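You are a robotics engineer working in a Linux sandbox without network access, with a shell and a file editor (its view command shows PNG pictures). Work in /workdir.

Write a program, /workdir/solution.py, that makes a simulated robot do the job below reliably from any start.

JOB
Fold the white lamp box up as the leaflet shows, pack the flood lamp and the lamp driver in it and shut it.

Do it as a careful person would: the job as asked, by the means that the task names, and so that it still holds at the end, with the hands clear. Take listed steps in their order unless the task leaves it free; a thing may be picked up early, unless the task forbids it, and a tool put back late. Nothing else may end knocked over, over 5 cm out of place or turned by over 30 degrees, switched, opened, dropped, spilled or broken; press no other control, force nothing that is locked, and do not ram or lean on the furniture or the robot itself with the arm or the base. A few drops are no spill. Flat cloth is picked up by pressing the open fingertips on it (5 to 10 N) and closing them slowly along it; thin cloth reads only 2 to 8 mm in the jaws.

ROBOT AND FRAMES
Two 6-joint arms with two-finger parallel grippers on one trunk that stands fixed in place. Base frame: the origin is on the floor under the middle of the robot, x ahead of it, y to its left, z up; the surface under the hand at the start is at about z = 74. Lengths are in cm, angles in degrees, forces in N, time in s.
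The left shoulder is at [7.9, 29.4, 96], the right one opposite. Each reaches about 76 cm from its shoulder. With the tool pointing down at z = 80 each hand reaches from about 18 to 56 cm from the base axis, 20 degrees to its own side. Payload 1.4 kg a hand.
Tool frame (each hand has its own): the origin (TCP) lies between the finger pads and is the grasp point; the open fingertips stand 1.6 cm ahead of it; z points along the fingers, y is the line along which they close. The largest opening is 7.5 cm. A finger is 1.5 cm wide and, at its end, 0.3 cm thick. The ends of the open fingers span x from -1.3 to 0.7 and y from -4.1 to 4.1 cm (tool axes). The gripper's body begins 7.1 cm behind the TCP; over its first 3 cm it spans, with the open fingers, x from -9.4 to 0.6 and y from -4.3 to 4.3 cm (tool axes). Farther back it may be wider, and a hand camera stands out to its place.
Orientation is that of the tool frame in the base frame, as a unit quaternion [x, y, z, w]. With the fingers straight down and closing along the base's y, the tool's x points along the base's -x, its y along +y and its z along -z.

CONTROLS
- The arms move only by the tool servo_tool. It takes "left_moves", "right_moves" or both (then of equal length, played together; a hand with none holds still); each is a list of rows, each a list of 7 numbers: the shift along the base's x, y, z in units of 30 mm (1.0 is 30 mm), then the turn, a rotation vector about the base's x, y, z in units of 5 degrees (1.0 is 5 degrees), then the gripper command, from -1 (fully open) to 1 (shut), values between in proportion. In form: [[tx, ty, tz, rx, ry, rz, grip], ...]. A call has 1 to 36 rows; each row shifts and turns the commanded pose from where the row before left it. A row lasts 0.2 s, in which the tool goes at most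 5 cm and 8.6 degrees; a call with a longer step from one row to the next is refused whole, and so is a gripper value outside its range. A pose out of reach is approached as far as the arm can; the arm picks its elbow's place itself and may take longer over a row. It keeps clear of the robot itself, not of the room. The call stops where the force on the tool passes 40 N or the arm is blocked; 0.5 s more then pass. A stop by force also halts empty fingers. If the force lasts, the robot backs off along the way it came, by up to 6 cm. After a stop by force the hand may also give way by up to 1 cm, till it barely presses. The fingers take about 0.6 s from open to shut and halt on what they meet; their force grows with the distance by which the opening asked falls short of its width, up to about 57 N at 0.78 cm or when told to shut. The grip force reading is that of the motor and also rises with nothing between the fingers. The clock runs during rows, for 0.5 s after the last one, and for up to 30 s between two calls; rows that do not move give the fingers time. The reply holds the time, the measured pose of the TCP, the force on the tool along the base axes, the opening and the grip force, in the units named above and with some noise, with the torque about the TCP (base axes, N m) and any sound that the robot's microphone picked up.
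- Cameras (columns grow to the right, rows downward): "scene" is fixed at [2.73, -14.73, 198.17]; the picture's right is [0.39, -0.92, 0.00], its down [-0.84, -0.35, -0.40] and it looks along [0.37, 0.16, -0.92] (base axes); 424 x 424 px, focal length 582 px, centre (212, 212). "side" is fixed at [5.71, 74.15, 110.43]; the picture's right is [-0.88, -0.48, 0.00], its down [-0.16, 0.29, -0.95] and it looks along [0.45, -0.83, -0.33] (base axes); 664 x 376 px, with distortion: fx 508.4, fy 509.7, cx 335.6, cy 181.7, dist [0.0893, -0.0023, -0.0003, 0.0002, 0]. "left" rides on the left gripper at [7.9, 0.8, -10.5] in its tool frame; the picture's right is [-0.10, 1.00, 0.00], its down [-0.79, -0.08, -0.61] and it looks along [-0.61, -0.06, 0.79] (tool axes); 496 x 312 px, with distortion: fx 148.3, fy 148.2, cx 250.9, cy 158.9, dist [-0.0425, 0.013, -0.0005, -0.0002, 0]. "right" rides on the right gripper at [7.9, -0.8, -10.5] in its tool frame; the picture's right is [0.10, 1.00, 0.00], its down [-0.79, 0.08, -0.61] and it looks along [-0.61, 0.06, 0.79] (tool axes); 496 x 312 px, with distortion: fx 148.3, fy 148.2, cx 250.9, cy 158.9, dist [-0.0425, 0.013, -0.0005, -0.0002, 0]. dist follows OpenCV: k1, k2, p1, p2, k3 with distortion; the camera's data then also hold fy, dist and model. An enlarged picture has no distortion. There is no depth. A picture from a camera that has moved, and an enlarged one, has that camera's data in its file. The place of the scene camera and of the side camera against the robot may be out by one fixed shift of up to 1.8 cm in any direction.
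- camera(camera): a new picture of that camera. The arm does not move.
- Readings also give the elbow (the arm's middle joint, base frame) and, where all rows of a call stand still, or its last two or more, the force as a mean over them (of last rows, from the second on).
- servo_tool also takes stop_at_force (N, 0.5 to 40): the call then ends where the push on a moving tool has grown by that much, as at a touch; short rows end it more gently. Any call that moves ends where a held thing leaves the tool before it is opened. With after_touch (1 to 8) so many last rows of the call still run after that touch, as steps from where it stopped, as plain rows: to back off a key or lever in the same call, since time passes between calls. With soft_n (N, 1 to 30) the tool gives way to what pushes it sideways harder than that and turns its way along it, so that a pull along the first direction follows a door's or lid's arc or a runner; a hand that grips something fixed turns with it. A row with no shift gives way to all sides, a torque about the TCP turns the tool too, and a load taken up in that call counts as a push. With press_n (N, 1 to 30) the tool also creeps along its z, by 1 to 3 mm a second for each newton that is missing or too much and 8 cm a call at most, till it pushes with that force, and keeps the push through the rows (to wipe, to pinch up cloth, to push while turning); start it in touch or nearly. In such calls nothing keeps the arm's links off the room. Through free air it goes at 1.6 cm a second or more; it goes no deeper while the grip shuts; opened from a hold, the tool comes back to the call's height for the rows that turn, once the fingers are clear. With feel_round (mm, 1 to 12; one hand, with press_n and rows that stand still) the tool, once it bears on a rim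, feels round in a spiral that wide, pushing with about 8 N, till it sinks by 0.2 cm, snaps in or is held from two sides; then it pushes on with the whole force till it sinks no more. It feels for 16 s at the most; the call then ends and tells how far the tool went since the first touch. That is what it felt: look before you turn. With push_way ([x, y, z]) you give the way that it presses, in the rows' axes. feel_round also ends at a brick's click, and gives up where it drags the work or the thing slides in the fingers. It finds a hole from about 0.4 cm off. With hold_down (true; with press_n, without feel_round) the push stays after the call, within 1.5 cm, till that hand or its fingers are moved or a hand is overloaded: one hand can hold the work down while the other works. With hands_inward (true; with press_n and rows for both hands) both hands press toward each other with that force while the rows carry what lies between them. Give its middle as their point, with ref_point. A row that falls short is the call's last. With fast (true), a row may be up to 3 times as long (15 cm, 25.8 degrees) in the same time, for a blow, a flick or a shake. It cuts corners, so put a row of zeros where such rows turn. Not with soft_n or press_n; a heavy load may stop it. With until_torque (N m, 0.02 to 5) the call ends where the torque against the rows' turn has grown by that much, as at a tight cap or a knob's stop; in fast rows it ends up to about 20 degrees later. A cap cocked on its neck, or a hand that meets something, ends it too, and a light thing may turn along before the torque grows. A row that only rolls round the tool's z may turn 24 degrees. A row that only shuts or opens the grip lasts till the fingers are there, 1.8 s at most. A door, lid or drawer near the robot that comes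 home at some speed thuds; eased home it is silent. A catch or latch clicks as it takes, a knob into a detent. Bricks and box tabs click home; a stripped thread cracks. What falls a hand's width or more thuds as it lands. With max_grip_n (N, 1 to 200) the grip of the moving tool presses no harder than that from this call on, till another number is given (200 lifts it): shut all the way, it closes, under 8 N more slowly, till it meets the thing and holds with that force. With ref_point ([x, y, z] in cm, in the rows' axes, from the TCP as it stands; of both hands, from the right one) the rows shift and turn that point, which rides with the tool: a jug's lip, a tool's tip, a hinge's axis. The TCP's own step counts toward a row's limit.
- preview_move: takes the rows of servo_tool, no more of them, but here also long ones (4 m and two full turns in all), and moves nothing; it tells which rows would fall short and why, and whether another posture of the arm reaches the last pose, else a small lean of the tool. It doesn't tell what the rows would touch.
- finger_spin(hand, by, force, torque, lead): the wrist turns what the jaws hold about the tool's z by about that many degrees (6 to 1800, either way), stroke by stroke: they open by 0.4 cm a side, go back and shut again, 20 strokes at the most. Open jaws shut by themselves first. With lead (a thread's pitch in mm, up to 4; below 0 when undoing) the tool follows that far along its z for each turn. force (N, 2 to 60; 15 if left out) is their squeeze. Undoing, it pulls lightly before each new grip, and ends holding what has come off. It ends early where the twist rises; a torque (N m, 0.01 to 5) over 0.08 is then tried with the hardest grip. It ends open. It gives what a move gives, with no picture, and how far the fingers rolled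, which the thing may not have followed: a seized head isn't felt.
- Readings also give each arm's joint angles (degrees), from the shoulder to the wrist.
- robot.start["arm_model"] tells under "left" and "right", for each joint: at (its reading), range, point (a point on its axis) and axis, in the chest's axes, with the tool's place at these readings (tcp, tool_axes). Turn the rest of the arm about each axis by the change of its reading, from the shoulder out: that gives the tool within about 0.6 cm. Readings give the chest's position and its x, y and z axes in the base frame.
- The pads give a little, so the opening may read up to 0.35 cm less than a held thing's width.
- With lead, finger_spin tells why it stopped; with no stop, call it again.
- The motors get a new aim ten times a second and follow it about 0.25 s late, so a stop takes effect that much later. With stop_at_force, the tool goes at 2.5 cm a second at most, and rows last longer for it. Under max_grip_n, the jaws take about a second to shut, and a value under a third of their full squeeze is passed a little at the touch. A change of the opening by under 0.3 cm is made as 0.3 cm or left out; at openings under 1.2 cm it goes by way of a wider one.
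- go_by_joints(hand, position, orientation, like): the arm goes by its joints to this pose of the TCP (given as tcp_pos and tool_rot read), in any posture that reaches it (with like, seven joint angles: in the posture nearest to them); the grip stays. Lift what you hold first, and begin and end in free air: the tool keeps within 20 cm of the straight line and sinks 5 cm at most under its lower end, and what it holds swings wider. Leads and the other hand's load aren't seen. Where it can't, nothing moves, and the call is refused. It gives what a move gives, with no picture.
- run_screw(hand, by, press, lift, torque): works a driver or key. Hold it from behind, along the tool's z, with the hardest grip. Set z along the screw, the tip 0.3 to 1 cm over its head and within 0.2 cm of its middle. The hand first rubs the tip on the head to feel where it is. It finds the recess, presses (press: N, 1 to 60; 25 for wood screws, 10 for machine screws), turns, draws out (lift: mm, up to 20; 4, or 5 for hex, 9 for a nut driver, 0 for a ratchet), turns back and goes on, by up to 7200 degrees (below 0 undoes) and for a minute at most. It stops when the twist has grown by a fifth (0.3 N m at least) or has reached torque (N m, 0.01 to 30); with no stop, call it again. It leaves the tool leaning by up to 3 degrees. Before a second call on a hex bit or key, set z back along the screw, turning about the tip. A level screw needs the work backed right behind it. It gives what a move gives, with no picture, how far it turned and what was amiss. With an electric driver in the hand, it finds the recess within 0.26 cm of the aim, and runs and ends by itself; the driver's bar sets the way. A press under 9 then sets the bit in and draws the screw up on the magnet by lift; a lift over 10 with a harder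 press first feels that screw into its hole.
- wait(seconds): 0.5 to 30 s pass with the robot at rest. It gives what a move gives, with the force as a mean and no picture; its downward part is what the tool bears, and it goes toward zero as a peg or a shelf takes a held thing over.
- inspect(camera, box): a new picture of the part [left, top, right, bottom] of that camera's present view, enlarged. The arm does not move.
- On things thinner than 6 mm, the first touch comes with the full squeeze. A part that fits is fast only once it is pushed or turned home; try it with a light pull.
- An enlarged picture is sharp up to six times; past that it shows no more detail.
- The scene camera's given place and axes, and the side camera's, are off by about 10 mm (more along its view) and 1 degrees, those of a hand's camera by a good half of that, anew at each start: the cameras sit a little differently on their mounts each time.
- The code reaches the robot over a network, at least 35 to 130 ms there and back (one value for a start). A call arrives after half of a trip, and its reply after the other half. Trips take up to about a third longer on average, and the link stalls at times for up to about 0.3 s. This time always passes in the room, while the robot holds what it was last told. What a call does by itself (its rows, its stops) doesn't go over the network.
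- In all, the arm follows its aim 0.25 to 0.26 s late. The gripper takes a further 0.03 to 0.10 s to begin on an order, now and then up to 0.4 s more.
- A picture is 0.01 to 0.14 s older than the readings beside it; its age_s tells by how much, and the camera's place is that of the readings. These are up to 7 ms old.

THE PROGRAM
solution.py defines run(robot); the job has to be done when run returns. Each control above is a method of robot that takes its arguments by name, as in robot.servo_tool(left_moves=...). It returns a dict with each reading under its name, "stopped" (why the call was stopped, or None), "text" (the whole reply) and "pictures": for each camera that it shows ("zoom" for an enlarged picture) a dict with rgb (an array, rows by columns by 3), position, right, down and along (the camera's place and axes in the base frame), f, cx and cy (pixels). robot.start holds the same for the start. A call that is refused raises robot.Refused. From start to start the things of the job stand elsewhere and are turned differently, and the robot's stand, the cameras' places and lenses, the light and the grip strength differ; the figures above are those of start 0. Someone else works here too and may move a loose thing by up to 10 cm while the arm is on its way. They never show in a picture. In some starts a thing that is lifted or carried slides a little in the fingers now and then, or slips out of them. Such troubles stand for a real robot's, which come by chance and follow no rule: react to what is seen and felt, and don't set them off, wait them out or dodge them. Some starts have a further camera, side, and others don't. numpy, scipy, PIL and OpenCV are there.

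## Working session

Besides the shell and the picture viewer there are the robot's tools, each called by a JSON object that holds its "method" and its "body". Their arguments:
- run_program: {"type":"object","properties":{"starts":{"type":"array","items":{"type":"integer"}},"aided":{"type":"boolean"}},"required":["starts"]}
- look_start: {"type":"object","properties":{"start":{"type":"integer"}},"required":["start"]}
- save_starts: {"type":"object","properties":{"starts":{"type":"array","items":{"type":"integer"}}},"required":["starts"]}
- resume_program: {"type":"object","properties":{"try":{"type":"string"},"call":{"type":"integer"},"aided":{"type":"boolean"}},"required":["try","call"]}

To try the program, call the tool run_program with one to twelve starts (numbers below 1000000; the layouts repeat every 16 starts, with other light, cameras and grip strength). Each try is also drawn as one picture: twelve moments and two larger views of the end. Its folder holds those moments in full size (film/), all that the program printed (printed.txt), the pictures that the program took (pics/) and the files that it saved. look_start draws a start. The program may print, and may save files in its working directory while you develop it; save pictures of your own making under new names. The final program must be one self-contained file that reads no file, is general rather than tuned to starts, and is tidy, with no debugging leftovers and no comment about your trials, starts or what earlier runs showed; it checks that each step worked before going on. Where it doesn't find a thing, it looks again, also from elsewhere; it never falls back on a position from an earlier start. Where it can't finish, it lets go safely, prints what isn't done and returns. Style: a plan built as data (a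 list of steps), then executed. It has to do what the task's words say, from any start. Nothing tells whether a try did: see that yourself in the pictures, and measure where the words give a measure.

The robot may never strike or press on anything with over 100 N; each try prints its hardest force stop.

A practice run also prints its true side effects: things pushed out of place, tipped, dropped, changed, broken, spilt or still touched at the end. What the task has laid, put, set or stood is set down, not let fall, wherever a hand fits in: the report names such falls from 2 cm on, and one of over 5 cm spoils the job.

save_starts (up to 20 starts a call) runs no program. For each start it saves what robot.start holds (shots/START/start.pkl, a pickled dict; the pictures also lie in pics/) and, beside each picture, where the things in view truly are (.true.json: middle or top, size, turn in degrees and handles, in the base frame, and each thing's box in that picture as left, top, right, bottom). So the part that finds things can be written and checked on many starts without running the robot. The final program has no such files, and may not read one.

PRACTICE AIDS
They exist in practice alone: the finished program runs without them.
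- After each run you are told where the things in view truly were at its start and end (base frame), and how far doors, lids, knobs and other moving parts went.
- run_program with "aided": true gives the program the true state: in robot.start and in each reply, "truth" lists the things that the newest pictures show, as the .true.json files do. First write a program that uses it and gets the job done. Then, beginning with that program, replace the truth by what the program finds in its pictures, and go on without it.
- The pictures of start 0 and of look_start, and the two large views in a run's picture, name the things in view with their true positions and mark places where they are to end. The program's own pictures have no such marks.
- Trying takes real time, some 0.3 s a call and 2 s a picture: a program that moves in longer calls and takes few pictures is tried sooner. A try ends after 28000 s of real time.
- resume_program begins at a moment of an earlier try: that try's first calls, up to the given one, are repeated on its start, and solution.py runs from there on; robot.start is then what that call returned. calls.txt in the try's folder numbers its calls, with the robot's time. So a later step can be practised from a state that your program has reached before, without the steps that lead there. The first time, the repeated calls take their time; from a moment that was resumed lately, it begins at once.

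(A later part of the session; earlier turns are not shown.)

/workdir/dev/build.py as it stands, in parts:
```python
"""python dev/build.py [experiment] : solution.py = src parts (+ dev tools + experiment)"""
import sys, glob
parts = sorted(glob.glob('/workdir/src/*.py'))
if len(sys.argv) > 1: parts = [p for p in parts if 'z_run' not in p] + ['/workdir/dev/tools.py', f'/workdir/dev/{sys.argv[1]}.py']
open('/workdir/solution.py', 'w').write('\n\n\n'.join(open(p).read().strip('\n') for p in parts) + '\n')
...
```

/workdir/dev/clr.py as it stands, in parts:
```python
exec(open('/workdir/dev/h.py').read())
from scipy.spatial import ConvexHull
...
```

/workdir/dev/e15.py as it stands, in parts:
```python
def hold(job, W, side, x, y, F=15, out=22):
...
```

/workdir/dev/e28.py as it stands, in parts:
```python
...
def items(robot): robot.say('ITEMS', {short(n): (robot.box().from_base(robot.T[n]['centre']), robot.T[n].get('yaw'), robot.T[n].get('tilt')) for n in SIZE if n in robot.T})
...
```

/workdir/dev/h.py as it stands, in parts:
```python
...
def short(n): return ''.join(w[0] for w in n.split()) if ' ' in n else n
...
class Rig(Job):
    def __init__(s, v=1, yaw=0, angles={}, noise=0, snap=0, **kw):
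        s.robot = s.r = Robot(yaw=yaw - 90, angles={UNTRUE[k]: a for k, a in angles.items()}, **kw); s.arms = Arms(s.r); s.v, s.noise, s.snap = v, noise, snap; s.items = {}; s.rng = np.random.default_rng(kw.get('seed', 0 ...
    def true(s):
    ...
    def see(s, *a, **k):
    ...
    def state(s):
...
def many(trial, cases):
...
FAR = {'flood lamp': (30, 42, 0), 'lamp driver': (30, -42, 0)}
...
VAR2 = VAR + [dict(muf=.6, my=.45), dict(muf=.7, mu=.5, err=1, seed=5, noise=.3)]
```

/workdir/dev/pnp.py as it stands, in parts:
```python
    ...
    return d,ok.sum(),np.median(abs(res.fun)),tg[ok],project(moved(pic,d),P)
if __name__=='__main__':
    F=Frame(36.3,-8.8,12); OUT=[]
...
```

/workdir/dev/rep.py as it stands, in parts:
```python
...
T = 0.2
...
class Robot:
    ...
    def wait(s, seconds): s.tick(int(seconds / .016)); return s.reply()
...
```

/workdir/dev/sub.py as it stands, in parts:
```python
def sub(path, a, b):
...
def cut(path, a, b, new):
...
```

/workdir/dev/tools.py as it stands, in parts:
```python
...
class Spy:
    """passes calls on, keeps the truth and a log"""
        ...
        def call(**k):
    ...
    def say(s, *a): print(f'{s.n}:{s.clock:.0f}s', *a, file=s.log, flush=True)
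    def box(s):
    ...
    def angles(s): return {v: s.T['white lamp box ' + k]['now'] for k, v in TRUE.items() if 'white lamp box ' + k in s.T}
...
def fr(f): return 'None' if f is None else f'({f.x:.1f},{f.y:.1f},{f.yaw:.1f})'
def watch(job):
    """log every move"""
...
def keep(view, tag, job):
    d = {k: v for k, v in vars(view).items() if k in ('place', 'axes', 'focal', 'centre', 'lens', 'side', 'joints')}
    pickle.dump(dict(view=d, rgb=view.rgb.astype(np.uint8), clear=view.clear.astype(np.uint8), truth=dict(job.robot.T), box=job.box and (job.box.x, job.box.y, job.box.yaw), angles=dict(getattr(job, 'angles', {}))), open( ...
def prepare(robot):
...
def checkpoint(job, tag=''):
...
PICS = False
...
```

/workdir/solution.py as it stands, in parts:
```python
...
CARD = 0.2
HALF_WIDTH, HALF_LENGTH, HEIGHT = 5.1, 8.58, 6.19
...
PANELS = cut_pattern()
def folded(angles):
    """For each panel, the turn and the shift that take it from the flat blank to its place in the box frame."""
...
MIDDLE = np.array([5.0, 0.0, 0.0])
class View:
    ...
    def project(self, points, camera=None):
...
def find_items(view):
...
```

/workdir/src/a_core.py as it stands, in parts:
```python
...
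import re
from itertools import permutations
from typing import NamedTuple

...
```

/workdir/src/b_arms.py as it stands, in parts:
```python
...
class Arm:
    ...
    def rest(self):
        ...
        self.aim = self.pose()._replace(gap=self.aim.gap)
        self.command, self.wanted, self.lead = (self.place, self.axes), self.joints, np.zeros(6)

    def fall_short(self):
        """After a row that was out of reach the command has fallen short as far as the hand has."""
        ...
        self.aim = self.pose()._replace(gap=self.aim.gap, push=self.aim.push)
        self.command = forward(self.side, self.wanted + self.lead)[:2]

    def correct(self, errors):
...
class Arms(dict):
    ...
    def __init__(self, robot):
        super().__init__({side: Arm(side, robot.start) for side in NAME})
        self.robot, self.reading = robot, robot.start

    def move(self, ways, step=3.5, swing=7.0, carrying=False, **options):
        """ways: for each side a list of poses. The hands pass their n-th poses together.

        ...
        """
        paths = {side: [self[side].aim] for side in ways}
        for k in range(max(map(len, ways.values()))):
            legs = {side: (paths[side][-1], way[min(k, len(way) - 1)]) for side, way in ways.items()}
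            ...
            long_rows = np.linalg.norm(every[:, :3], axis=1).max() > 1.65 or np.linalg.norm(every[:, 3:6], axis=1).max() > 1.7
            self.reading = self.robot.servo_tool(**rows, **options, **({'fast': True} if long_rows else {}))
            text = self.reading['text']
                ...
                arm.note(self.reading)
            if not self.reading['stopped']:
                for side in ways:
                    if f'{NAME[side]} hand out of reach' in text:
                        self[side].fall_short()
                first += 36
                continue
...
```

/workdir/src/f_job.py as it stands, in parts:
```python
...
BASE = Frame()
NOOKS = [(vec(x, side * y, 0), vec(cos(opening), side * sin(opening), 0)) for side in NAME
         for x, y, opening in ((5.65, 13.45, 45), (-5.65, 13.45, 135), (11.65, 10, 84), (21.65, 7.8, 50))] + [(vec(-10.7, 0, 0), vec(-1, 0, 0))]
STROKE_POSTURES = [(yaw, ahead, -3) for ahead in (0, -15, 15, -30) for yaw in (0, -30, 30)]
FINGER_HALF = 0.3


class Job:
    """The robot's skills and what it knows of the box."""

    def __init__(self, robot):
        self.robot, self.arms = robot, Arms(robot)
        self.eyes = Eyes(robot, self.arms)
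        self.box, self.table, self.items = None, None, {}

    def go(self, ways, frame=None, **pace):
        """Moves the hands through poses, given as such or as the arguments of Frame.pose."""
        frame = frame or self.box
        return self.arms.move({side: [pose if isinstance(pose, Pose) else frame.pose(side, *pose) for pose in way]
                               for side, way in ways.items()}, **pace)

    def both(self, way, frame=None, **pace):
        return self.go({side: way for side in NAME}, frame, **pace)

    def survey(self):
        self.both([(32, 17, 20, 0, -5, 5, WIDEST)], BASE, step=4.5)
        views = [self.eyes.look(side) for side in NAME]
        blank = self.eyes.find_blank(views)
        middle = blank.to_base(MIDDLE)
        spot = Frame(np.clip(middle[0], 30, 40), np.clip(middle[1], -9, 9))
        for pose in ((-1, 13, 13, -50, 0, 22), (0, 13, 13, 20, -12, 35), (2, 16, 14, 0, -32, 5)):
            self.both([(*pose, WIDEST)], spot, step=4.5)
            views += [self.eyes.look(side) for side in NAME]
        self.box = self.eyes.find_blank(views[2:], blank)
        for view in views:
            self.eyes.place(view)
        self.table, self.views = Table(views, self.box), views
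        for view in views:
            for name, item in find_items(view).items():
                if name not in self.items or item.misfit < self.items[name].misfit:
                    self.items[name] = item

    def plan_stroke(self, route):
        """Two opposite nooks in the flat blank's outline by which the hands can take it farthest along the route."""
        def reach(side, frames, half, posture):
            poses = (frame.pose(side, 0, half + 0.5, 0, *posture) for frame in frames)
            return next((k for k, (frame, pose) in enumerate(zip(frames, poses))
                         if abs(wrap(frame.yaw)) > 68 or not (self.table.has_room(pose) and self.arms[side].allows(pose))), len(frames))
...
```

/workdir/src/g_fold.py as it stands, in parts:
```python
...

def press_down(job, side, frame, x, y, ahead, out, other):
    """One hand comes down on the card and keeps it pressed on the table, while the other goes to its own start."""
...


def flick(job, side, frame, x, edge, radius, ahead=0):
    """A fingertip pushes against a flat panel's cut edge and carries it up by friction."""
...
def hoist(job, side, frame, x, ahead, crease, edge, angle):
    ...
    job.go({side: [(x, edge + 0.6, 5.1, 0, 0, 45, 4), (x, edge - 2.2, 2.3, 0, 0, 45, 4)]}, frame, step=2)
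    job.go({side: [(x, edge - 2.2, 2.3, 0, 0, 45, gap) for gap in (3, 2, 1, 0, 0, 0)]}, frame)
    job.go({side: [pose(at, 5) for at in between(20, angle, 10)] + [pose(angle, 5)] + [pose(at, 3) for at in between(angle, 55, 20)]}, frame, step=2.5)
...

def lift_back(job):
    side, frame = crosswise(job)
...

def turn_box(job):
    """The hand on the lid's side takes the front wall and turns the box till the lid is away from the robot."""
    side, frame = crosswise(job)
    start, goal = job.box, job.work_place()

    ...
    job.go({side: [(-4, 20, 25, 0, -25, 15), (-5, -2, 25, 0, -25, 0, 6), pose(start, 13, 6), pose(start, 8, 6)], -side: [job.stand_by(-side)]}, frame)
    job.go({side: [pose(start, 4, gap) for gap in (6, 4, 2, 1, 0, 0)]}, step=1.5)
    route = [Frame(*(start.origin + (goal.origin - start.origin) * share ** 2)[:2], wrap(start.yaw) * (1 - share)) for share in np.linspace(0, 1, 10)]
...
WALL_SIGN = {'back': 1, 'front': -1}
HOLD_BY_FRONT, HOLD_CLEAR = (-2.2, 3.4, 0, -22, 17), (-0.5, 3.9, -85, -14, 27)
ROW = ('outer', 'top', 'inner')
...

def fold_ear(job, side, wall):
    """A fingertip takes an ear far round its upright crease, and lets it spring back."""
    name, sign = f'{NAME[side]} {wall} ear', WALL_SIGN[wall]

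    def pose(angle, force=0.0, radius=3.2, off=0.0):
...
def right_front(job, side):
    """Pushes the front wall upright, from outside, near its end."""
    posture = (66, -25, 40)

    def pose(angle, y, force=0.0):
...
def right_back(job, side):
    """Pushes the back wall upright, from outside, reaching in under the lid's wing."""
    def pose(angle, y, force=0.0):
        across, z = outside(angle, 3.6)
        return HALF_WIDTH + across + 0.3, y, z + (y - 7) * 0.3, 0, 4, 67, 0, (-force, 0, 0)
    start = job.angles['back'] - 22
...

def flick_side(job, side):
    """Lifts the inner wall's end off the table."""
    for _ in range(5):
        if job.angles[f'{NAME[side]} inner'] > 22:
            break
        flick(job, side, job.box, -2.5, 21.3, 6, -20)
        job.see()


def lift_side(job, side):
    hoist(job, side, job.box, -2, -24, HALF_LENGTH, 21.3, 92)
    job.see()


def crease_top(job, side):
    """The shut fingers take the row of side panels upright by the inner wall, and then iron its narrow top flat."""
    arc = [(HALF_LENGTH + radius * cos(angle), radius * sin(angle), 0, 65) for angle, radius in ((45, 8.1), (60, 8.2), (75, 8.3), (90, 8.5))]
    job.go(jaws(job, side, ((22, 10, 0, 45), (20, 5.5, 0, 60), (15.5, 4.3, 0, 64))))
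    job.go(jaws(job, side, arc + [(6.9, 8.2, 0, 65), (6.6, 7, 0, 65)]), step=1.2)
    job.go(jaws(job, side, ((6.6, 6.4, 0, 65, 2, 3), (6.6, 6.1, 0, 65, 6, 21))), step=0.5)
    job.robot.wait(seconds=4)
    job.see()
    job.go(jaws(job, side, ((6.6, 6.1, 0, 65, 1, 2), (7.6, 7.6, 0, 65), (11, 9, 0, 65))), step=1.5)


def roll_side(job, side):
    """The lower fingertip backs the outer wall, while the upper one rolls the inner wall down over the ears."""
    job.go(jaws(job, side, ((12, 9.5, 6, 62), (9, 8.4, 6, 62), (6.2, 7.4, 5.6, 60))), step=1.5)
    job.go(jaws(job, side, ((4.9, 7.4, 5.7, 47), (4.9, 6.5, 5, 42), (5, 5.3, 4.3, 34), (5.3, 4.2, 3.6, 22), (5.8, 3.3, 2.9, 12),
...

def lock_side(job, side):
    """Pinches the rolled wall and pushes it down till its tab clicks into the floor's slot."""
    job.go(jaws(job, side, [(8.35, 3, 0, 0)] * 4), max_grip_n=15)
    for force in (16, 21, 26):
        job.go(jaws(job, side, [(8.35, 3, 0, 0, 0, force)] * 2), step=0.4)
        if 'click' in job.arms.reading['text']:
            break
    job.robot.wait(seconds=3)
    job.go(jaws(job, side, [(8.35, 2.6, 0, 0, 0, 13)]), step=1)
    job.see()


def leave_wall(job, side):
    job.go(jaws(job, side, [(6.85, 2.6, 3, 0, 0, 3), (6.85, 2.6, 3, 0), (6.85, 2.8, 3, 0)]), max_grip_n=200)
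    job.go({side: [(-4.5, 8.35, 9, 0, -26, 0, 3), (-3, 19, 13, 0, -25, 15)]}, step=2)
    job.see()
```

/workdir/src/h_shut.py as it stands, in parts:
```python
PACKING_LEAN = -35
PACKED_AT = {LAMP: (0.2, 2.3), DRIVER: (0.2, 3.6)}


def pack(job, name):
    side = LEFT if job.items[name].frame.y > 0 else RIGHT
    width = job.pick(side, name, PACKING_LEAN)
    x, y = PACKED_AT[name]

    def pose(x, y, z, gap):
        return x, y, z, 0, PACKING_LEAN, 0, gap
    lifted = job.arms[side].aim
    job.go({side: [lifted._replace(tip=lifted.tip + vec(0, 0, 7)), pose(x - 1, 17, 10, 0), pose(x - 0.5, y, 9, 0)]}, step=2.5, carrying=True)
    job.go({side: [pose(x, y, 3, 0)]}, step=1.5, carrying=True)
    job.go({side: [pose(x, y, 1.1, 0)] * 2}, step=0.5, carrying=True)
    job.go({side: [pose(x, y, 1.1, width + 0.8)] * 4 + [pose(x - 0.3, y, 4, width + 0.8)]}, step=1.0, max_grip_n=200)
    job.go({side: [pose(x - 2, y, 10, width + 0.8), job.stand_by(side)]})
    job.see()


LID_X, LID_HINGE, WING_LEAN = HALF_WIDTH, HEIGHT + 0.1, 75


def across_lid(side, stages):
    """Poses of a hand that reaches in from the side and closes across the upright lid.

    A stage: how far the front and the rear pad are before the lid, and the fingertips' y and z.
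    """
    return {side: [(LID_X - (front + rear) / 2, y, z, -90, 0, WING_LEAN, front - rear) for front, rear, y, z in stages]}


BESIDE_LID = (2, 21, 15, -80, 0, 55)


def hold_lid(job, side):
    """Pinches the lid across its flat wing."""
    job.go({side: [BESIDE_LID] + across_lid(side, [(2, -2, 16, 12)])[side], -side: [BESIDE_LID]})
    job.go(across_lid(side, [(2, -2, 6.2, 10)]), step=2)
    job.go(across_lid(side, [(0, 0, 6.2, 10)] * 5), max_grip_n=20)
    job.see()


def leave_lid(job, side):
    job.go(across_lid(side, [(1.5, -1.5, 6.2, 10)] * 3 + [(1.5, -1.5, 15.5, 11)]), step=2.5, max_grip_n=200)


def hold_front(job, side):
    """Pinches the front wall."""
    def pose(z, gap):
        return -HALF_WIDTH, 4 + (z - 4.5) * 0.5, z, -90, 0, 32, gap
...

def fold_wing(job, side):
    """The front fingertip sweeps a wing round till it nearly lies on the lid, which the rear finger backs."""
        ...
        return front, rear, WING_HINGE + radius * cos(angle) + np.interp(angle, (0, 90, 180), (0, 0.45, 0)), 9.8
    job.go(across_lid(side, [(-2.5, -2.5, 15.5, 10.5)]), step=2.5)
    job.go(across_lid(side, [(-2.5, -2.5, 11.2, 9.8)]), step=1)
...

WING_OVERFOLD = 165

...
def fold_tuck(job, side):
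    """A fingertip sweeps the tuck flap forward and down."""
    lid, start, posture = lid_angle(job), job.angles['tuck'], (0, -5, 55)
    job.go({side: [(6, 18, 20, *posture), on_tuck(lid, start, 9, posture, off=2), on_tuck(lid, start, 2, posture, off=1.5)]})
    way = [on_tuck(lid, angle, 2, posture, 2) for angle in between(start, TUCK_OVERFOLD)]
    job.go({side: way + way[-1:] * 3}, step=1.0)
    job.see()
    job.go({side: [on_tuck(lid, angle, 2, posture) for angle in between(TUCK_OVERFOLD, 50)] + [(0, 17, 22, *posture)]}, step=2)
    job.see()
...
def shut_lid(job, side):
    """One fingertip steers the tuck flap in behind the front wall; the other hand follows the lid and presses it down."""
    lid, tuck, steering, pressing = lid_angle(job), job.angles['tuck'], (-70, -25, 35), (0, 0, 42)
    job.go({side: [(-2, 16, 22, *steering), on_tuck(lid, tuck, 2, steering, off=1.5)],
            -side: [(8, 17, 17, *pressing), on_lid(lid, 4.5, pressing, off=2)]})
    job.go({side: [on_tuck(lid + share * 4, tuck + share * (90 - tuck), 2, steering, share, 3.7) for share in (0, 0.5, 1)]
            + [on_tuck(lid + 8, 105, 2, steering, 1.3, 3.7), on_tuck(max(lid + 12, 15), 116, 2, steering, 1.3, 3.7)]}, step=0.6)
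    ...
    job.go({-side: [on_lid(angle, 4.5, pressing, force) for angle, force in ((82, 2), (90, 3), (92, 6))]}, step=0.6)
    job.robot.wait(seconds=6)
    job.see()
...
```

```bash
cd /workdir && cp -r src /tmp/src_ctx9 && python - <<'EOF'
exec(open('dev/sub.py').read())
# ---- arms: resync and refusal guard
sub('src/b_arms.py','''        self.command, self.wanted, self.lead = (self.place, self.axes), self.joints, np.zeros(6)

''','''        self.command, self.wanted, self.lead, self.unsure = (self.place, self.axes), self.joints, np.zeros(6), False

''')
sub('src/b_arms.py','''        self.command = forward(self.side, self.wanted + self.lead)[:2]
''','''        self.command, self.unsure = forward(self.side, self.wanted + self.lead)[:2], True
''')
sub('src/b_arms.py','''    def move(self, ways''','''    def call(self, control, **arguments):
        try:
            self.reading = getattr(self.robot, control)(**arguments)
        except self.robot.Refused as refusal:
            raise Trouble(f'the robot refused a move ({refusal})') from refusal
        for arm in self.values():
            arm.note(self.reading)
        return self.reading['text']

    def make_sure(self, arm):
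        """In free air, a hand whose command is no longer known exactly is given it anew."""
        if arm.unsure and arm.aim.tip[2] > TABLE + 7.5 and not arm.aim.push.any() and arm.allows(arm.aim):
            place, axes = forward(arm.side, arm.wanted)[:2]
            with suppress(Trouble):
                self.call('go_by_joints', hand=arm.name, position=place.tolist(), like=np.insert(arm.wanted, 2, 0).tolist(),
                          orientation=Rotation.from_matrix(axes).as_quat().tolist())
                arm.command, arm.lead, arm.unsure = (place, axes), np.zeros(6), False

    def move(self, ways''')
sub('src/b_arms.py','''        paths = {side: [self[side].aim] for side in ways}
''','''        for side in ways:
            self.make_sure(self[side])
        paths = {side: [self[side].aim] for side in ways}
''')
cut('src/b_arms.py','''            self.reading = self.robot.servo_tool''','''            if not self.reading['stopped']''','''            text = self.call('servo_tool', **rows, **options, **({'fast': True} if long_rows else {}))
''')
sub('src/a_core.py','from itertools','from contextlib import suppress\nfrom itertools')

# ---- job
cut('src/f_job.py','class Job:','','''class Job:
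    """The robot, and what it knows of the box and the things."""

    def __init__(self, robot):
        self.robot, self.arms = robot, Arms(robot)
        self.eyes = Eyes(robot, self.arms)
        self.box, self.angles = None, dict.fromkeys(list(PANELS)[1:], 0.0)
        self.table, self.goal, self.items, self.packed, self.locked = None, None, {}, set(), set()
        self.hold, self.way_out = None, []

    def go(self, ways, frame=None, **pace):
        """Moves the hands through poses, given as such or as the arguments of Frame.pose."""
        frame = frame or self.box
        return self.arms.move({side: [pose if isinstance(pose, Pose) else frame.pose(side, *pose) for pose in way]
                               for side, way in ways.items()}, **pace)

    def both(self, way, frame=None, **pace):
        return self.go({side: way for side in NAME}, frame, **pace)

    def stand_by(self, side):
        """A pose up and out of the way."""
        return BASE.pose(side, 32, 24, 16, gap=self.arms[side].aim.gap)

    def let_go(self):
        """The hand that steadies the box leaves it."""
        if self.hold:
            side, self.hold = self.hold[0], None
            self.go({side: self.way_out}, step=3, max_grip_n=200)

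    def steady(self, side, way_in, grip, way_out=None, other=None, frame=None):
        """One hand takes hold of the box, unless it has that hold already, while the other goes to its own start."""
        if self.hold == (side, way_in):
            return
        self.let_go()
        frame = frame or self.box
        self.go({side: way_in[:-1], **({-side: [other]} if other else {})}, frame)
        self.go({side: way_in[-1:]}, frame, step=2)
        self.go({side: grip}, frame, step=0.45, max_grip_n=20)
        self.hold, self.way_out = (side, way_in), [frame.pose(side, *pose) for pose in way_out or way_in[::-1]]
        self.see()
''')
sub('src/f_job.py','''NOOKS = [(vec(x, side * y, 0), vec(cos(opening), side * sin(opening), 0)) for side in NAME
         for x, y, opening in ((5.65, 13.45, 45), (-5.65, 13.45, 135), (11.65, 10, 84), (21.65, 7.8, 50))] + [(vec(-10.7, 0, 0), vec(-1, 0, 0))]
STROKE_POSTURES = [(yaw, ahead, -3) for ahead in (0, -15, 15, -30) for yaw in (0, -30, 30)]
FINGER_HALF = 0.3
''','FINGER_HALF = 0.3\n')
open('src/f_kblank.py','w').write('''NOOKS = [(vec(x, side * y, 0), vec(cos(opening), side * sin(opening), 0)) for side in NAME
         for x, y, opening in ((5.65, 13.45, 45), (-5.65, 13.45, 135), (11.65, 10, 84), (21.65, 7.8, 50))] + [(vec(-10.7, 0, 0), vec(-1, 0, 0))]
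STROKE_POSTURES = [(yaw, ahead, -3) for ahead in (0, -15, 15, -30) for yaw in (0, -30, 30)]
LOOKOUTS = ((32, 17, 20, 0, -5, 5), (42, 33, 15, 0, -22, 0), (29, 30, 15, 0, 12, 0), (40, 12, 17, 0, -20, 10))


def look_from(job, pose, frame=BASE):
    job.both([(*pose, WIDEST)], frame, step=4.5)
    return [job.eyes.look(side) for side in NAME]


def over_blank(blank):
    x, y, _ = blank.to_base(MIDDLE)
    return Frame(np.clip(x, 30, 40), np.clip(y, -9, 9))


def survey(job):
    """Finds the flat blank, calibrates both arms on it from several postures, and maps the table."""
    views, blank = [], None
    for number, pose in enumerate(LOOKOUTS):
        if number < 2 or not blank:
            views += look_from(job, pose)
            blank = blank or job.eyes.find_blank(views[-2:])
    if not blank:
        return
    close = [view for pose in ((2, 16, 14, 0, -32, 5), (0, 13, 13, 20, -12, 35), (-1, 13, 13, -50, 0, 22))
             for view in look_from(job, pose, over_blank(blank))]
    job.box = job.eyes.find_blank(close, blank) or blank
    for view in views:
        job.eyes.place(view)
    job.table = Table(views + close, job.box)
    note_items(job, views + close)
    side = LEFT if wrap(job.box.yaw) > 0 else RIGHT
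    job.goal = job.table.backed_off(Frame(max(34, job.table.edge + 12), -4 * side, 88 * side), 2.5)


def plan_stroke(job, route):
    """Two opposite nooks in the flat blank's outline by which the hands can take it farthest along the route."""
    def reach(side, frames, half, posture):
        poses = (frame.pose(side, 0, half + 0.5, 0, *posture) for frame in frames)
        return next((k for k, (frame, pose) in enumerate(zip(frames, poses))
                     if abs(wrap(frame.yaw)) > 68 or not (job.table.has_room(pose) and job.arms[side].allows(pose))), len(frames))
    plans = []
    for (left, left_opening), (right, right_opening) in permutations(NOOKS, 2):
        half = np.linalg.norm(left - right) / 2
        line = (left - right) / (2 * half)
        if half < 11 or min(line @ left_opening, -line @ right_opening) < cos(40):
            continue
        yaw = np.degrees(np.arctan2(-line[0], line[1]))
        frames = [frame.moved(*(left + right)[:2] / 2, yaw) for frame in route]
        postures = {side: max(STROKE_POSTURES, key=lambda posture: reach(side, frames, half, posture)) for side in NAME}
        openings = {LEFT: route[0].axes @ left_opening, RIGHT: route[0].axes @ right_opening}
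        plans.append((frames[:min(reach(side, frames, half, postures[side]) for side in NAME)], half, postures, openings))
    return max(plans, key=lambda plan: (len(plan[0]), -max((abs(wrap(frame.yaw)) for frame in plan[0]), default=0)))


def stroke(job, frames, half, postures, openings):
    """Two fingertips slide on the table with the blank between them."""
    def pose(side, frame, squeeze, press, away=0.0, z=0.0):
        seated = frame.pose(side, 0, half, z, *postures[side], 0, (0, -squeeze, -press))
        return seated._replace(tip=seated.tip + away * openings[side])
    job.go({side: [pose(side, frames[0], 0, 0, 2, z) for z in (7, 1)] for side in NAME})
    job.go({side: [pose(side, frames[0], *stage) for stage in ((0, 0, 2), (0, 5, 2), (5, 5, 0))] for side in NAME}, step=0.45)
    ways = {}
    for side in NAME:
        way = [pose(side, frame, 4, 5) for frame in frames]
        pulls = np.gradient([pose.tip for pose in way], axis=0)
        pulls *= 3 / np.maximum(np.linalg.norm(pulls, axis=1, keepdims=True), 0.3)
        ways[side] = [pose._replace(push=pose.push + pull) for pose, pull in zip(way, pulls)] + [way[-1]]
    job.go(ways, step=1.0)
    now = {side: arm.pose()._replace(gap=0.0) for side, arm in job.arms.items()}
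    line = (now[LEFT].tip - now[RIGHT].tip) / (2 * half)
    job.go({side: [pose._replace(tip=pose.tip + side * away * line + vec(0, 0, up)) for away, up in ((0.5, 0), (1.5, 0.8), (2, 8))]
            for side, pose in now.items()}, step=1.5)


def place_blank(job):
    """Takes the flat blank toward its place, crosswise before the robot."""
    route = job.table.route(job.box, job.goal)
    frames, *grip = plan_stroke(job, route)
    if len(frames) < 2:
        raise Trouble('the hands cannot reach the flat blank')
    stroke(job, frames, *grip)
    guess = route[len(frames) - 1]
    for pose, frame in [((1, 13, 12, 0, -8, 15), over_blank(guess))] + [(pose, BASE) for pose in LOOKOUTS]:
        blank = job.eyes.find_blank(look_from(job, pose, frame), guess)
        if blank:
            job.box = blank
            return
    raise Trouble('the flat blank is not to be seen')


def blank_placed(job):
    return abs(wrap(job.goal.yaw - job.box.yaw)) < 8 and abs(job.goal.x - job.box.x) < 2.5 and abs(job.goal.y - job.box.y) < 3.5
''')
open('src/f_litems.py','w').write('''PACKING_LEAN = -35
PACKED_AT = {LAMP: (0.2, 2.3), DRIVER: (0.2, -3.6)}


def note_items(job, views):
    """Keeps the clearest sighting of the lamp and of the driver."""
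    for view in views:
        for name, item in find_items(view).items():
            if name not in job.items or item.misfit < job.items[name].misfit:
                job.items[name] = item


def locate(job, name):
    """The item as last seen, or else as seen from one lookout after another."""
    for pose in LOOKOUTS:
        if name not in job.items:
            job.go({side: [job.stand_by(side)] for side in NAME})
            note_items(job, look_from(job, pose))
    if name not in job.items:
        raise Trouble(f'the {name} is not to be seen')
    return job.items[name]


def grasp(job, item, leans):
    """The handiest way to take the item across a width that fits: the hand, a frame on the item, that width and the lean."""
    side = LEFT if item.frame.y > 0 else RIGHT
    frames = [(item.frame.moved(0, 0, yaw), item.size[1 - yaw // 90 % 2]) for yaw in (0, 90, 180, 270)]
    frames.sort(key=lambda choice: abs(wrap(choice[0].yaw + 25 * side)))
    return next(((side, frame, width, lean) for lean in leans for frame, width in frames
                 if width < 6 and all(job.arms[side].allows(frame.pose(side, 0, 0, z, 0, lean)) for z in (0, 9))), None)


def look_closely(job, side, name):
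    view = job.eyes.look(side)
    middle = view.project(job.items.pop(name).frame.to_base([0, 0, 1]))
    left, top = np.clip(middle - [80, 50], 0, [336, 212]).astype(int).tolist()
    item = find_items(job.eyes.look(side, [left, top, left + 160, top + 100])).get(name) or find_items(view).get(name)
    if item:
        job.items[name] = item
    return item


def pick(job, name, leans):
    """Takes the item off the table. Returns the hand, the width it holds and its lean, or None if it has not got it."""
    planned = grasp(job, locate(job, name), leans)
    if not planned:
        raise Trouble(f'the {name} is out of reach')
    side, hover, _, lean = planned
    job.go({side: [(0, 0, 9, 0, lean, 0, WIDEST)], -side: [job.stand_by(-side)]}, hover, step=4.5)
    item = look_closely(job, side, name)
    seen = item and grasp(job, item, [lean])
    if not seen or seen[0] != side or np.linalg.norm(seen[1].origin - hover.origin) > 3:
        return None
    _, frame, width, _ = seen
    job.go({side: [(0, 0, z, 0, lean, 0, WIDEST) for z in (7, 4)]}, frame)
    job.go({side: [(0, 0, 0.9, 0, lean, 0, WIDEST)]}, frame, step=1.0)
    job.go({side: [(0, 0, 0.9, 0, lean, 0, 0)] * 7 + [(0, 0, 2.5, 0, lean, 0, 0)]}, frame, step=1.0, carrying=True, max_grip_n=40)
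    if holds(job, side, width):
        return side, width, lean
    drop_hold(job, side)
    return None


def holds(job, side, width):
    return -0.7 < job.arms[side].gap - width < 0.4


def drop_hold(job, side):
    """The hand opens and rises from where it is."""
    here = job.arms[side].aim._replace(gap=WIDEST, push=np.zeros(3))
    job.go({side: [here] * 4 + [here._replace(tip=vec(*here.tip[:2], max(here.tip[2], TABLE + 10)))]}, max_grip_n=200)


def set_down(job, side, frame, z, lean, width):
    job.go({side: [(0, 0, z + 2, 0, lean)]}, frame, step=1.5, carrying=True)
    job.go({side: [(0, 0, z, 0, lean)] * 2}, frame, step=0.5, carrying=True)
    job.go({side: [(0, 0, z, 0, lean, 0, width + 0.8)] * 4 + [(-0.3, 0, z + 3, 0, lean, 0, width + 0.8)]}, frame, step=1.0, max_grip_n=200)
    job.go({side: [(-2, 0, 10, 0, lean, 0, width + 0.8)]}, frame)


def busy_cells(job):
    """Where on the table the blank and the hands will pass."""
    grid = job.table.grid
    return job.table.covered(job.table.route(job.box, job.goal), 6.5) | (np.hypot(grid[..., 0] - 37, grid[..., 1]) < 30)


def parked(job, name):
    item = job.items.get(name)
    return bool(item and grasp(job, item, [PACKING_LEAN]) and not job.table.read(np.float32(busy_cells(job)), item.frame.origin))


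def park(job, name):
    """Sets the item aside, where it is out of the way and handy."""
    locate(job, name)
    held = not parked(job, name) and pick(job, name, (-25, -10, 5, -40))
    if not held:
        return
    side, width, lean = held
    grid, item = job.table.grid, job.items.pop(name)
    spots = grid[(busy_cells(job) == 0) & (job.table.room > 6) & (grid[..., 0] > 35) & (grid[..., 0] < 54)]
    spot = Frame(*min(spots, key=lambda point: np.linalg.norm(point[:2] - [41, 33 * side]), default=(41, 33 * side))[:2])
    if job.go({side: [(0, 0, 2.7, 0, lean)]}, spot, step=2.5, carrying=True) and holds(job, side, width):
        set_down(job, side, spot, 0.8, lean, width)
        job.items[name] = item._replace(frame=spot.moved(0, 0, 0 if width == item.size[1] else 90))
    else:
        drop_hold(job, side)


def pack(job, name):
    job.let_go()
    held = pick(job, name, [PACKING_LEAN])
    if not held:
        return
    side, width, lean = held
    del job.items[name]
    spot, lifted = job.box.moved(*PACKED_AT[name]), job.arms[side].aim
    way = [lifted._replace(tip=lifted.tip + vec(0, 0, 3)), (-1, 16, 8.7, 0, lean), (-0.5, 0, 8.7, 0, lean)]
    if job.go({side: way}, spot, step=2.5, carrying=True) and holds(job, side, width):
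        set_down(job, side, spot, 1.1, lean, width)
        job.packed.add(name)
    else:
        drop_hold(job, side)
    job.go({side: [job.stand_by(side)]})
    job.see()
''')

# ---- folding steps
f='src/g_fold.py'
cut(f,'def press_down','def flick(','''def pin(job, side, way_in, other, frame=None):
    """A fingertip keeps the floor pressed on the table."""
    x, y, _, *posture = way_in[-1]
    job.steady(side, way_in, [(x, y, CARD, *posture, 0, (0, 0, -force)) for force in (0, 15)], other=other, frame=frame)


''')
sub(f,'''    job.go({side: [(x, edge - 2.2, 2.3, 0, 0, 45, gap) for gap in (3, 2, 1, 0, 0, 0)]}, frame)''','''    job.go({side: [(x, edge - 2.2, 2.3, 0, 0, 45, gap) for gap in (3, 2, 1, 0, 0, 0)]}, frame, max_grip_n=200)''')
cut(f,'def lift_back','def turn_box','''def pin_for_back(job):
    side, frame = crosswise(job)
    pin(job, -side, [(0, 8, 9, 0, 0, 25), (0, -1.5, 7, 0, 0, 32), (0, -1.5, 1, 0, 0, 32)], (0, 29, 9), frame)


def flick_tuck(job):
    pin_for_back(job)
    flick(job, *crosswise(job), 0, 26.95, 5.6)
    job.see()


def lift_back(job):
    pin_for_back(job)
    hoist(job, *crosswise(job), 0, -20, HALF_WIDTH, 26.85, 106)
    job.see()


def pin_for_front(job):
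    side, frame = crosswise(job)
    way_in = [(0, 20, 23, 0, -15, 40), (0, 8, 22, 0, -20, 30), (0, 3, 13, 0, -10, 20), (0.5, 1.5, 6, 0, 0, 20), (0.5, 1.5, 1, 0, 0, 20)]
    pin(job, side, way_in, (2.5, 15, 9), frame)


def flick_front(job):
    pin_for_front(job)
    side, frame = crosswise(job)
    flick(job, -side, frame, 2.5, 11.3, HEIGHT)
    job.see()


def fold_front_and_back(job):
    """Each wall is taken far beyond upright; lying on the floor, it serves to hold the box while the other is folded."""
    pin_for_front(job)
    lid_side, frame = crosswise(job)
    side = -lid_side
    leans = (50, 35, 45)
    job.go({side: [(0, 13, 3, 0, 0, 45)] + wall_arc(0, 12, 90, 1, leans) + wall_arc(0, 100, 145, 4, leans)}, frame, step=2)
    across, z = outside(152, 4.2)
    job.go({side: [(0, HALF_WIDTH + across, z, 0, 0, out, 0, (0, 0, -force)) for out, force in ((45, 8), (58, 14))]}, frame, step=0.6)
    job.let_go()
    job.go({lid_side: [(0, 27, 14, 0, 0, 45), (0, 23, 5, 0, 0, 55), (0, 13, 3, 0, 0, 55)]}, frame)
    leans = (55, 42, 30)
    job.go({lid_side: wall_arc(0, 40, 90, 1, leans) + wall_arc(0, 100, 138, 4, leans)}, frame, step=1.5)
    job.go({side: [(0, HALF_WIDTH + across, z, 0, 0, 58)] + wall_arc(0, 140, 70, 0, (65, 65, 62)) + [(0, 14, 4, 0, 0, 60), (0, 22, 10, 0, 0, 30)]}, frame, step=2)
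    job.go({lid_side: [(0, HALF_WIDTH + across, z, 0, 0, 30, 0, (0, -1, -force)) for force in (6, 15)]}, frame, step=0.6)
    job.robot.wait(seconds=10)
    job.go({lid_side: wall_arc(0, 150, 70, 0, leans) + [(0, 15, 5, 0, 0, 45), (0, 22, 12, 0, 0, 10)]}, frame, step=1.5)
    job.see()


WORK_PLACE = Frame(40.5, 0, 0)


''')
sub(f,'start, goal = job.box, job.work_place()','start, goal = job.box, WORK_PLACE')
sub(f,'''pose(start, 4, gap) for gap in (6, 4, 2, 1, 0, 0)]}, step=1.5)''','''pose(start, 4, gap) for gap in (6, 4, 2, 1, 0, 0)]}, step=1.5, max_grip_n=200)''')
cut(f,'HOLD_BY_FRONT, HOLD_CLEAR','def fold_ear','''BY_FRONT_WALL, CLEAR_OF_WALLS = (-2.2, 3.4, 0, -22, 17), (-0.5, 3.9, -85, -14, 26)
BESIDE_BOX = (-3, 21.5, 14, 0, -25, 20)


def pin_floor(job, side, hold):
    """Comes down between the walls, along the fingers."""
    x, y, yaw, ahead, out = hold
    way_in = [(x + back * sin(ahead), y + across * sin(out) - 0.3 * (z > 1), z, yaw, ahead, out) for z, back, across in ((13, 5, 4), (5, 2, 0), (1, 0, 0))]
    pin(job, side, [BESIDE_BOX] + way_in, BESIDE_BOX)


''')
sub(f,'''    name, sign = f'{NAME[side]} {wall} ear', WALL_SIGN[wall]
''','''    pin_floor(job, -side, BY_FRONT_WALL)
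    name, sign = f'{NAME[side]} {wall} ear', WALL_SIGN[wall]
''')
sub(f,'''    posture = (66, -25, 40)
''','''    pin_floor(job, -side, CLEAR_OF_WALLS)
    posture = (66, -25, 40)
''')
sub(f,'''reaching in under the lid's wing."""
''','''reaching in under the lid's wing."""
    pin_floor(job, -side, CLEAR_OF_WALLS)

''')
cut(f,'def flick_side','def crease_top','''def flick_side(job, side):
    """Lifts the inner wall's end off the table."""
    pin_floor(job, -side, CLEAR_OF_WALLS)
    flick(job, side, job.box, -2.5, 21.3, 6, -20)
    job.see()


def lift_side(job, side):
    pin_floor(job, -side, CLEAR_OF_WALLS)
    hoist(job, side, job.box, -2, -24, HALF_LENGTH, 21.3, 92)
    job.see()


''')
sub(f,'''iron its narrow top flat."""
''','''iron its narrow top flat."""
    pin_floor(job, -side, CLEAR_OF_WALLS)
''')
sub(f,'''    job.robot.wait(seconds=4)
    job.see()
    job.go(jaws(job, side, ((6.6, 6.1, 0, 65, 1, 2), (7.6, 7.6, 0, 65), (11, 9, 0, 65))), step=1.5)
''','''    job.robot.wait(seconds=4)
    job.go(jaws(job, side, ((6.6, 6.1, 0, 65, 1, 2), (7.6, 7.6, 0, 65), (11, 9, 0, 65))), step=1.5)
    job.see()
''')
cut(f,'def lock_side','','''def lock_side(job, side):
    """Pinches the rolled wall and pushes it down till its tab clicks into the floor's slot."""
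    pin_floor(job, -side, CLEAR_OF_WALLS)
    job.arms.clicks = 0
    roll_side(job, side)
    job.go(jaws(job, side, [(8.35, 3, 0, 0)] * 4), max_grip_n=15)
    for force in (16, 21, 26):
        if not job.arms.clicks:
            job.go(jaws(job, side, [(8.35, 3, 0, 0, 0, force)] * 2), step=0.4)
    job.robot.wait(seconds=2)
    if job.arms.clicks:
        job.locked.add(side)
    job.go(jaws(job, side, [(8.35, 2.6, 0, 0, 0, 8), (6.85, 2.6, 3, 0, 0, 3), (6.85, 2.6, 3, 0), (6.85, 2.8, 3, 0)]), step=1.5, max_grip_n=200)
    job.go({side: [(-4.5, 8.35, 9, 0, -26, 0, 3), BESIDE_BOX]}, step=2)
    job.see()
''')
sub(f,'''(6.2, 7.4, 5.6, 60))), step=1.5)''','''(6.2, 7.4, 5.6, 60))), step=1.5, max_grip_n=200)''')
sub('src/b_arms.py','''        self.robot, self.reading = robot, robot.start
''','''        self.robot, self.reading, self.clicks = robot, robot.start, 0
''')
sub('src/b_arms.py','''        return self.reading['text']
''','''        self.clicks += self.reading['text'].count('click')
        return self.reading['text']
''')

# ---- lid steps
f='src/h_shut.py'
cut(f,'PACKING_LEAN','LID_X, LID_HINGE','')
cut(f,'def hold_lid','def fold_wing','''def hold_lid(job, side):
    """Pinches the lid across its flat wing."""
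    job.steady(side, [BESIDE_LID] + across_lid([(2, -2, 16, 12), (2, -2, 6.2, 10)]), across_lid([(0, 0, 6.2, 10)] * 5),
               across_lid([(1.5, -1.5, 6.2, 10)] * 3 + [(1.5, -1.5, 15.5, 11)]) + [BESIDE_LID], BESIDE_LID)


def hold_front(job, side):
    """Pinches the front wall."""
    def pose(z, gap):
        return -HALF_WIDTH, 4 + (z - 4.5) * 0.5, z, -90, 0, 32, gap
    beside = (-5, 19, 15, -75, 0, 40, 3.5)
    job.steady(side, [beside, pose(9, 3.5), pose(4.5, 3.5)], [pose(4.5, 0)] * 5, [pose(4.5, 3)] * 3 + [pose(10, 3), beside], BESIDE_LID)


''')
sub(f,'def across_lid(side, stages)','def across_lid(stages)')
sub(f,'return {side: [(LID_X - (front + rear) / 2, y, z, -90, 0, WING_LEAN, front - rear) for front, rear, y, z in stages]}','return [(LID_X - (front + rear) / 2, y, z, -90, 0, WING_LEAN, front - rear) for front, rear, y, z in stages]')
cut(f,'    job.go(across_lid(side, [(-2.5, -2.5, 15.5','WING_OVERFOLD = 165','''    hold(job, -side)
    job.go({side: across_lid([(-2.5, -2.5, 15.5, 10.5)])}, step=2.5, max_grip_n=200)
    job.go({side: across_lid([(-2.5, -2.5, 11.2, 9.8)])}, step=1)
    job.go({side: across_lid([stage(angle) for angle in between(0, WING_OVERFOLD)] + [stage(WING_OVERFOLD)] * 8)}, step=0.8)
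    job.go({side: across_lid([stage(angle) for angle in between(WING_OVERFOLD, 70)] + [(3.2, -1.2, 16, 12)]) + [BESIDE_LID]}, step=1.5)
    job.see()


''')
sub(f,'def fold_wing(job, side):','def fold_wing(job, side, hold):')
sub(f,'''    lid, start, posture = lid_angle''','''    hold_lid(job, -side)
    lid, start, posture = lid_angle''')
sub(f,'''    job.go({side: way + way[-1:] * 3}, step=1.0)
    job.see()
''','''    job.go({side: way + way[-1:] * 3}, step=1.0)
''')
sub(f,'''    lid, tuck, steering, pressing =''','''    job.let_go()
    job.see()
    lid, tuck, steering, pressing =''')
s=open(f).read(); i=s.index('    job.go({side: [on_tuck(lid + share'); j=s.rindex('    job.see()')
s=s[:i]+s[i:j].replace('    job.see()\n','')+s[j:]; s=s.replace('wait(seconds=6)','wait(seconds=4)'); open(f,'w').write(s)

open('src/z_run.py','w').write('''class Step(NamedTuple):
    """What is to be done, how, and by what it is known to be done."""
    title: str
    action: Callable
    done: Callable
    tries: int = 3


def at_least(angle, *names):
    return lambda job: sum(job.angles[name] for name in names) >= angle


def side_steps(side):
    name = NAME[side]
    row = [f'{name} {part}' for part in ('outer', 'top', 'inner')]
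    return [
        Step('set the front wall upright', partial(right_front, side=side), at_least(86, 'front')),
        Step('set the back wall upright', partial(right_back, side=side), at_least(86, 'back')),
        Step(f'lift the end of the {name} side', partial(flick_side, side=side), at_least(22, *row), 6),
        Step(f'raise the {name} side', partial(lift_side, side=side), at_least(30, row[0]), 2),
        Step(f'crease the top of the {name} side', partial(crease_top, side=side), at_least(40, row[1]), 2),
        Step(f'roll the {name} side over and lock it', partial(lock_side, side=side), lambda job: side in job.locked, 1)]


def make_plan():
    return [
        Step('find the flat box', survey, lambda job: job.table is not None, 2),
        *(Step(f'get the {name} out of the way', partial(park, name=name), partial(parked, name=name), 6) for name in (DRIVER, LAMP)),
        Step('lay the flat box crosswise', place_blank, blank_placed, 7),
        Step('lift the end of the lid', flick_tuck, at_least(15, 'back', 'lid', 'tuck'), 6),
        Step('raise the back wall', lift_back, at_least(30, 'back'), 2),
        Step('raise the front wall', flick_front, at_least(20, 'front'), 6),
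        Step('fold the front and back walls', fold_front_and_back, lambda job: min(job.angles['front'], job.angles['back']) > 62, 1),
        Step('turn the box', turn_box, lambda job: abs(wrap(job.box.yaw)) < 10, 1),
        *(Step(f'fold the {NAME[side]} {wall} ear in', partial(fold_ear, side=side, wall=wall), at_least(79, f'{NAME[side]} {wall} ear'))
          for side in (LEFT, RIGHT) for wall in ('back', 'front')),
        *side_steps(RIGHT), *side_steps(LEFT),
        *(Step(f'pack the {name}', partial(pack, name=name), lambda job, name=name: name in job.packed, 6) for name in (LAMP, DRIVER)),
        Step('fold the left wing', partial(fold_wing, side=LEFT, hold=hold_lid), at_least(79, 'left wing')),
        Step('fold the tuck flap', partial(fold_tuck, side=LEFT), at_least(50, 'tuck')),
        Step('fold the right wing', partial(fold_wing, side=RIGHT, hold=hold_front), at_least(79, 'right wing')),
        Step('shut the lid', partial(shut_lid, side=LEFT), at_least(86, 'lid'), 1)]


def carry_out(job, step):
    for _ in range(step.tries):
        if step.done(job):
            return
        step.action(job)
    if not step.done(job):
        raise Trouble('it did not come off')
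''')
sub('src/a_core.py','from itertools import permutations\nfrom typing import NamedTuple','from functools import partial\nfrom itertools import permutations\nfrom typing import Callable, NamedTuple')
sub('dev/build.py',"parts = [p for p in parts if 'z_run' not in p] + [","parts = [p for p in parts if 'zz_' not in p] + [")
sub('dev/h.py',"s.items = {};","s.items = {}; s.hold = None; s.locked = set(); s.packed = set();")
EOF
cat > dev/e31.py <<'EOF'
import traceback
def true_see(job, *a, **k):
    r = job.robot
    if PICS:
        for side in NAME: keep(job.eyes.look(side), NAME[side], job)
    true = r.box(); job.angles = {**job.angles, **r.angles()}
    if not hasattr(job, 'gauge'):
        job.gauge = Frame(*job.box.to_base(true.from_base(BASE.origin))[:2], job.box.yaw - true.yaw)
    job.box = job.gauge.moved(true.x, true.y, true.yaw); r.say('SEE', r.state())
Job.see = true_see
def drive(robot, job, first=0, last=99):
    plan = make_plan()
    for k, step in list(enumerate(plan))[first:last]:
        def action(job, step=step):
            robot.say('DO', k, step.title); robot.step = k; step.action(job)
        try:
            carry_out(job, step._replace(action=action))
        except Trouble as t:
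            robot.say('FAILED', k, step.title, t, robot.state()); checkpoint(job, 'failed'); return
        except Exception:
            robot.say('CRASH', traceback.format_exc()); return
        if k == 0: robot.say('blank', fr(job.box), 'true', fr(robot.box()), 'edge', job.table.edge, 'goal', fr(job.goal), len(job.eyes.sightings), {short(n): (fr(i.frame), robot.T.get(n, {}).get('centre')) for n, i in job.items.items()})
        if k in (3, 8, 12, 18, 24, 26, 29): checkpoint(job, f'after {k}')
    robot.say('ALL DONE', robot.state())
def run(robot):
    global PICS; PICS = True
    robot = Spy(robot); job = Job(robot); watch(job); drive(robot, job)
EOF
python - <<'EOF'
exec(open('/workdir/dev/sub.py').read())
sub('/workdir/dev/tools.py',"angles=dict(getattr(job, 'angles', {})))","angles=dict(getattr(job, 'angles', {})), step=getattr(job.robot, 'step', 0) if 'step' in vars(job.robot) else -1, arms={s: (a.joints, a.errors, a.gap) for s, a in job.arms.items()}, gauge=(job.gauge.x, job.gauge.y, job.gauge.yaw) if hasattr(job, 'gauge') else None)")
EOF
python dev/build.py e31; python -m pyflakes solution.py 2>/dev/null | head; grep -n "'front wall'\|def truth" dev/base.py dev/kin.py | head
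```

```text
dev/base.py:20:def truth(r):
```

```bash
cd /workdir && cat > dev/rp.py <<'EOF'
"""python dev/rp.py FIRST LAST [case ...] : the plan in the replica"""
exec(open('/workdir/dev/h.py').read())
import mujoco, traceback
L, R = 1, -1
def put_items(g):
    b = g.true()[0]
    for n in SIZE:
        g.r.d.joint(n).qpos[:] = [*(b.to_base([*PACKED_AT[n], .25 + SIZE[n][2] / 2]) / 100), cos(b.yaw / 2), 0, 0, sin(b.yaw / 2)]; g.packed.add(n)
def make(P, first, v=0, side=1):
    if first < 9: return Rig(v, yaw=88 * side, x=35, y=-4 * side, **{**FAR, **P})
    A = {'front': 87, 'back': 89, 'tuck': 4, 'left front ear': -12, 'left back ear': -17, 'right front ear': -12, 'right back ear': -16}
    return Rig(v, yaw=1, x=40.6, y=0, angles=A, **{**FAR, **P})
def drive(g, first, last, out):
    for k, step in list(enumerate(make_plan()))[first:last]:
        if 'pack' in step.title: put_items(g); continue
        def action(job, step=step):
            if g.v: print('DO', k, step.title)
            out.append(str(k)); step.action(job)
        try: carry_out(g, step._replace(action=action))
        except Trouble as t: out.append(f'FAILED {step.title} {t}'); return False
    return True
def trial(a):
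    P, first, last, side = a; g = make(P, first, side=side); out = []; drive(g, first, last, out)
    return ' '.join(out) + f' | {g.r.d.time:.0f}s ' + g.state() + ' ' + str([t for t in g.limits if 'LIM' in t][:1])
if __name__ == '__main__':
    first, last = int(sys.argv[1]), int(sys.argv[2]); cases = [int(c) for c in sys.argv[3:]] or range(len(VAR2))
    for c, r in zip(cases, many(trial, [(VAR2[c], first, last, 1 if c % 2 == 0 else -1) for c in cases])): print(c, r)
EOF
time python dev/rp.py 4 99 0 1
```

```text
0 4 5 6 7 8 9 9 9 FAILED fold the left back ear in it did not come off | 132s 26.8 -19.5 -1 t0 front=110 back=86 lid=-76 tuck=37 lfe=-67 lw=3 rfe=-67 rbe=-69 rw=3  ['LIMIT left [ 59.  46.  85.  37. 107.  52.] wrist [29. -9. 95.] cam [18. -8. 87.]']
1 4 5 6 7 8 9 9 10 11 12 13 14 14 14 FAILED set the back wall upright it did not come off | 213s 40.1 -0.3 -2 t0 front=91 lid=-2 tuck=4 lfe=99 lbe=108 rfe=106 rbe=80  ['LIMIT right [ 60.  46.  86.  36. 107.  51.] wrist [29.  9. 95.] cam [18.  7. 87.]']
real	0m37.478s
user	1m2.470s
sys	0m0.201s
```

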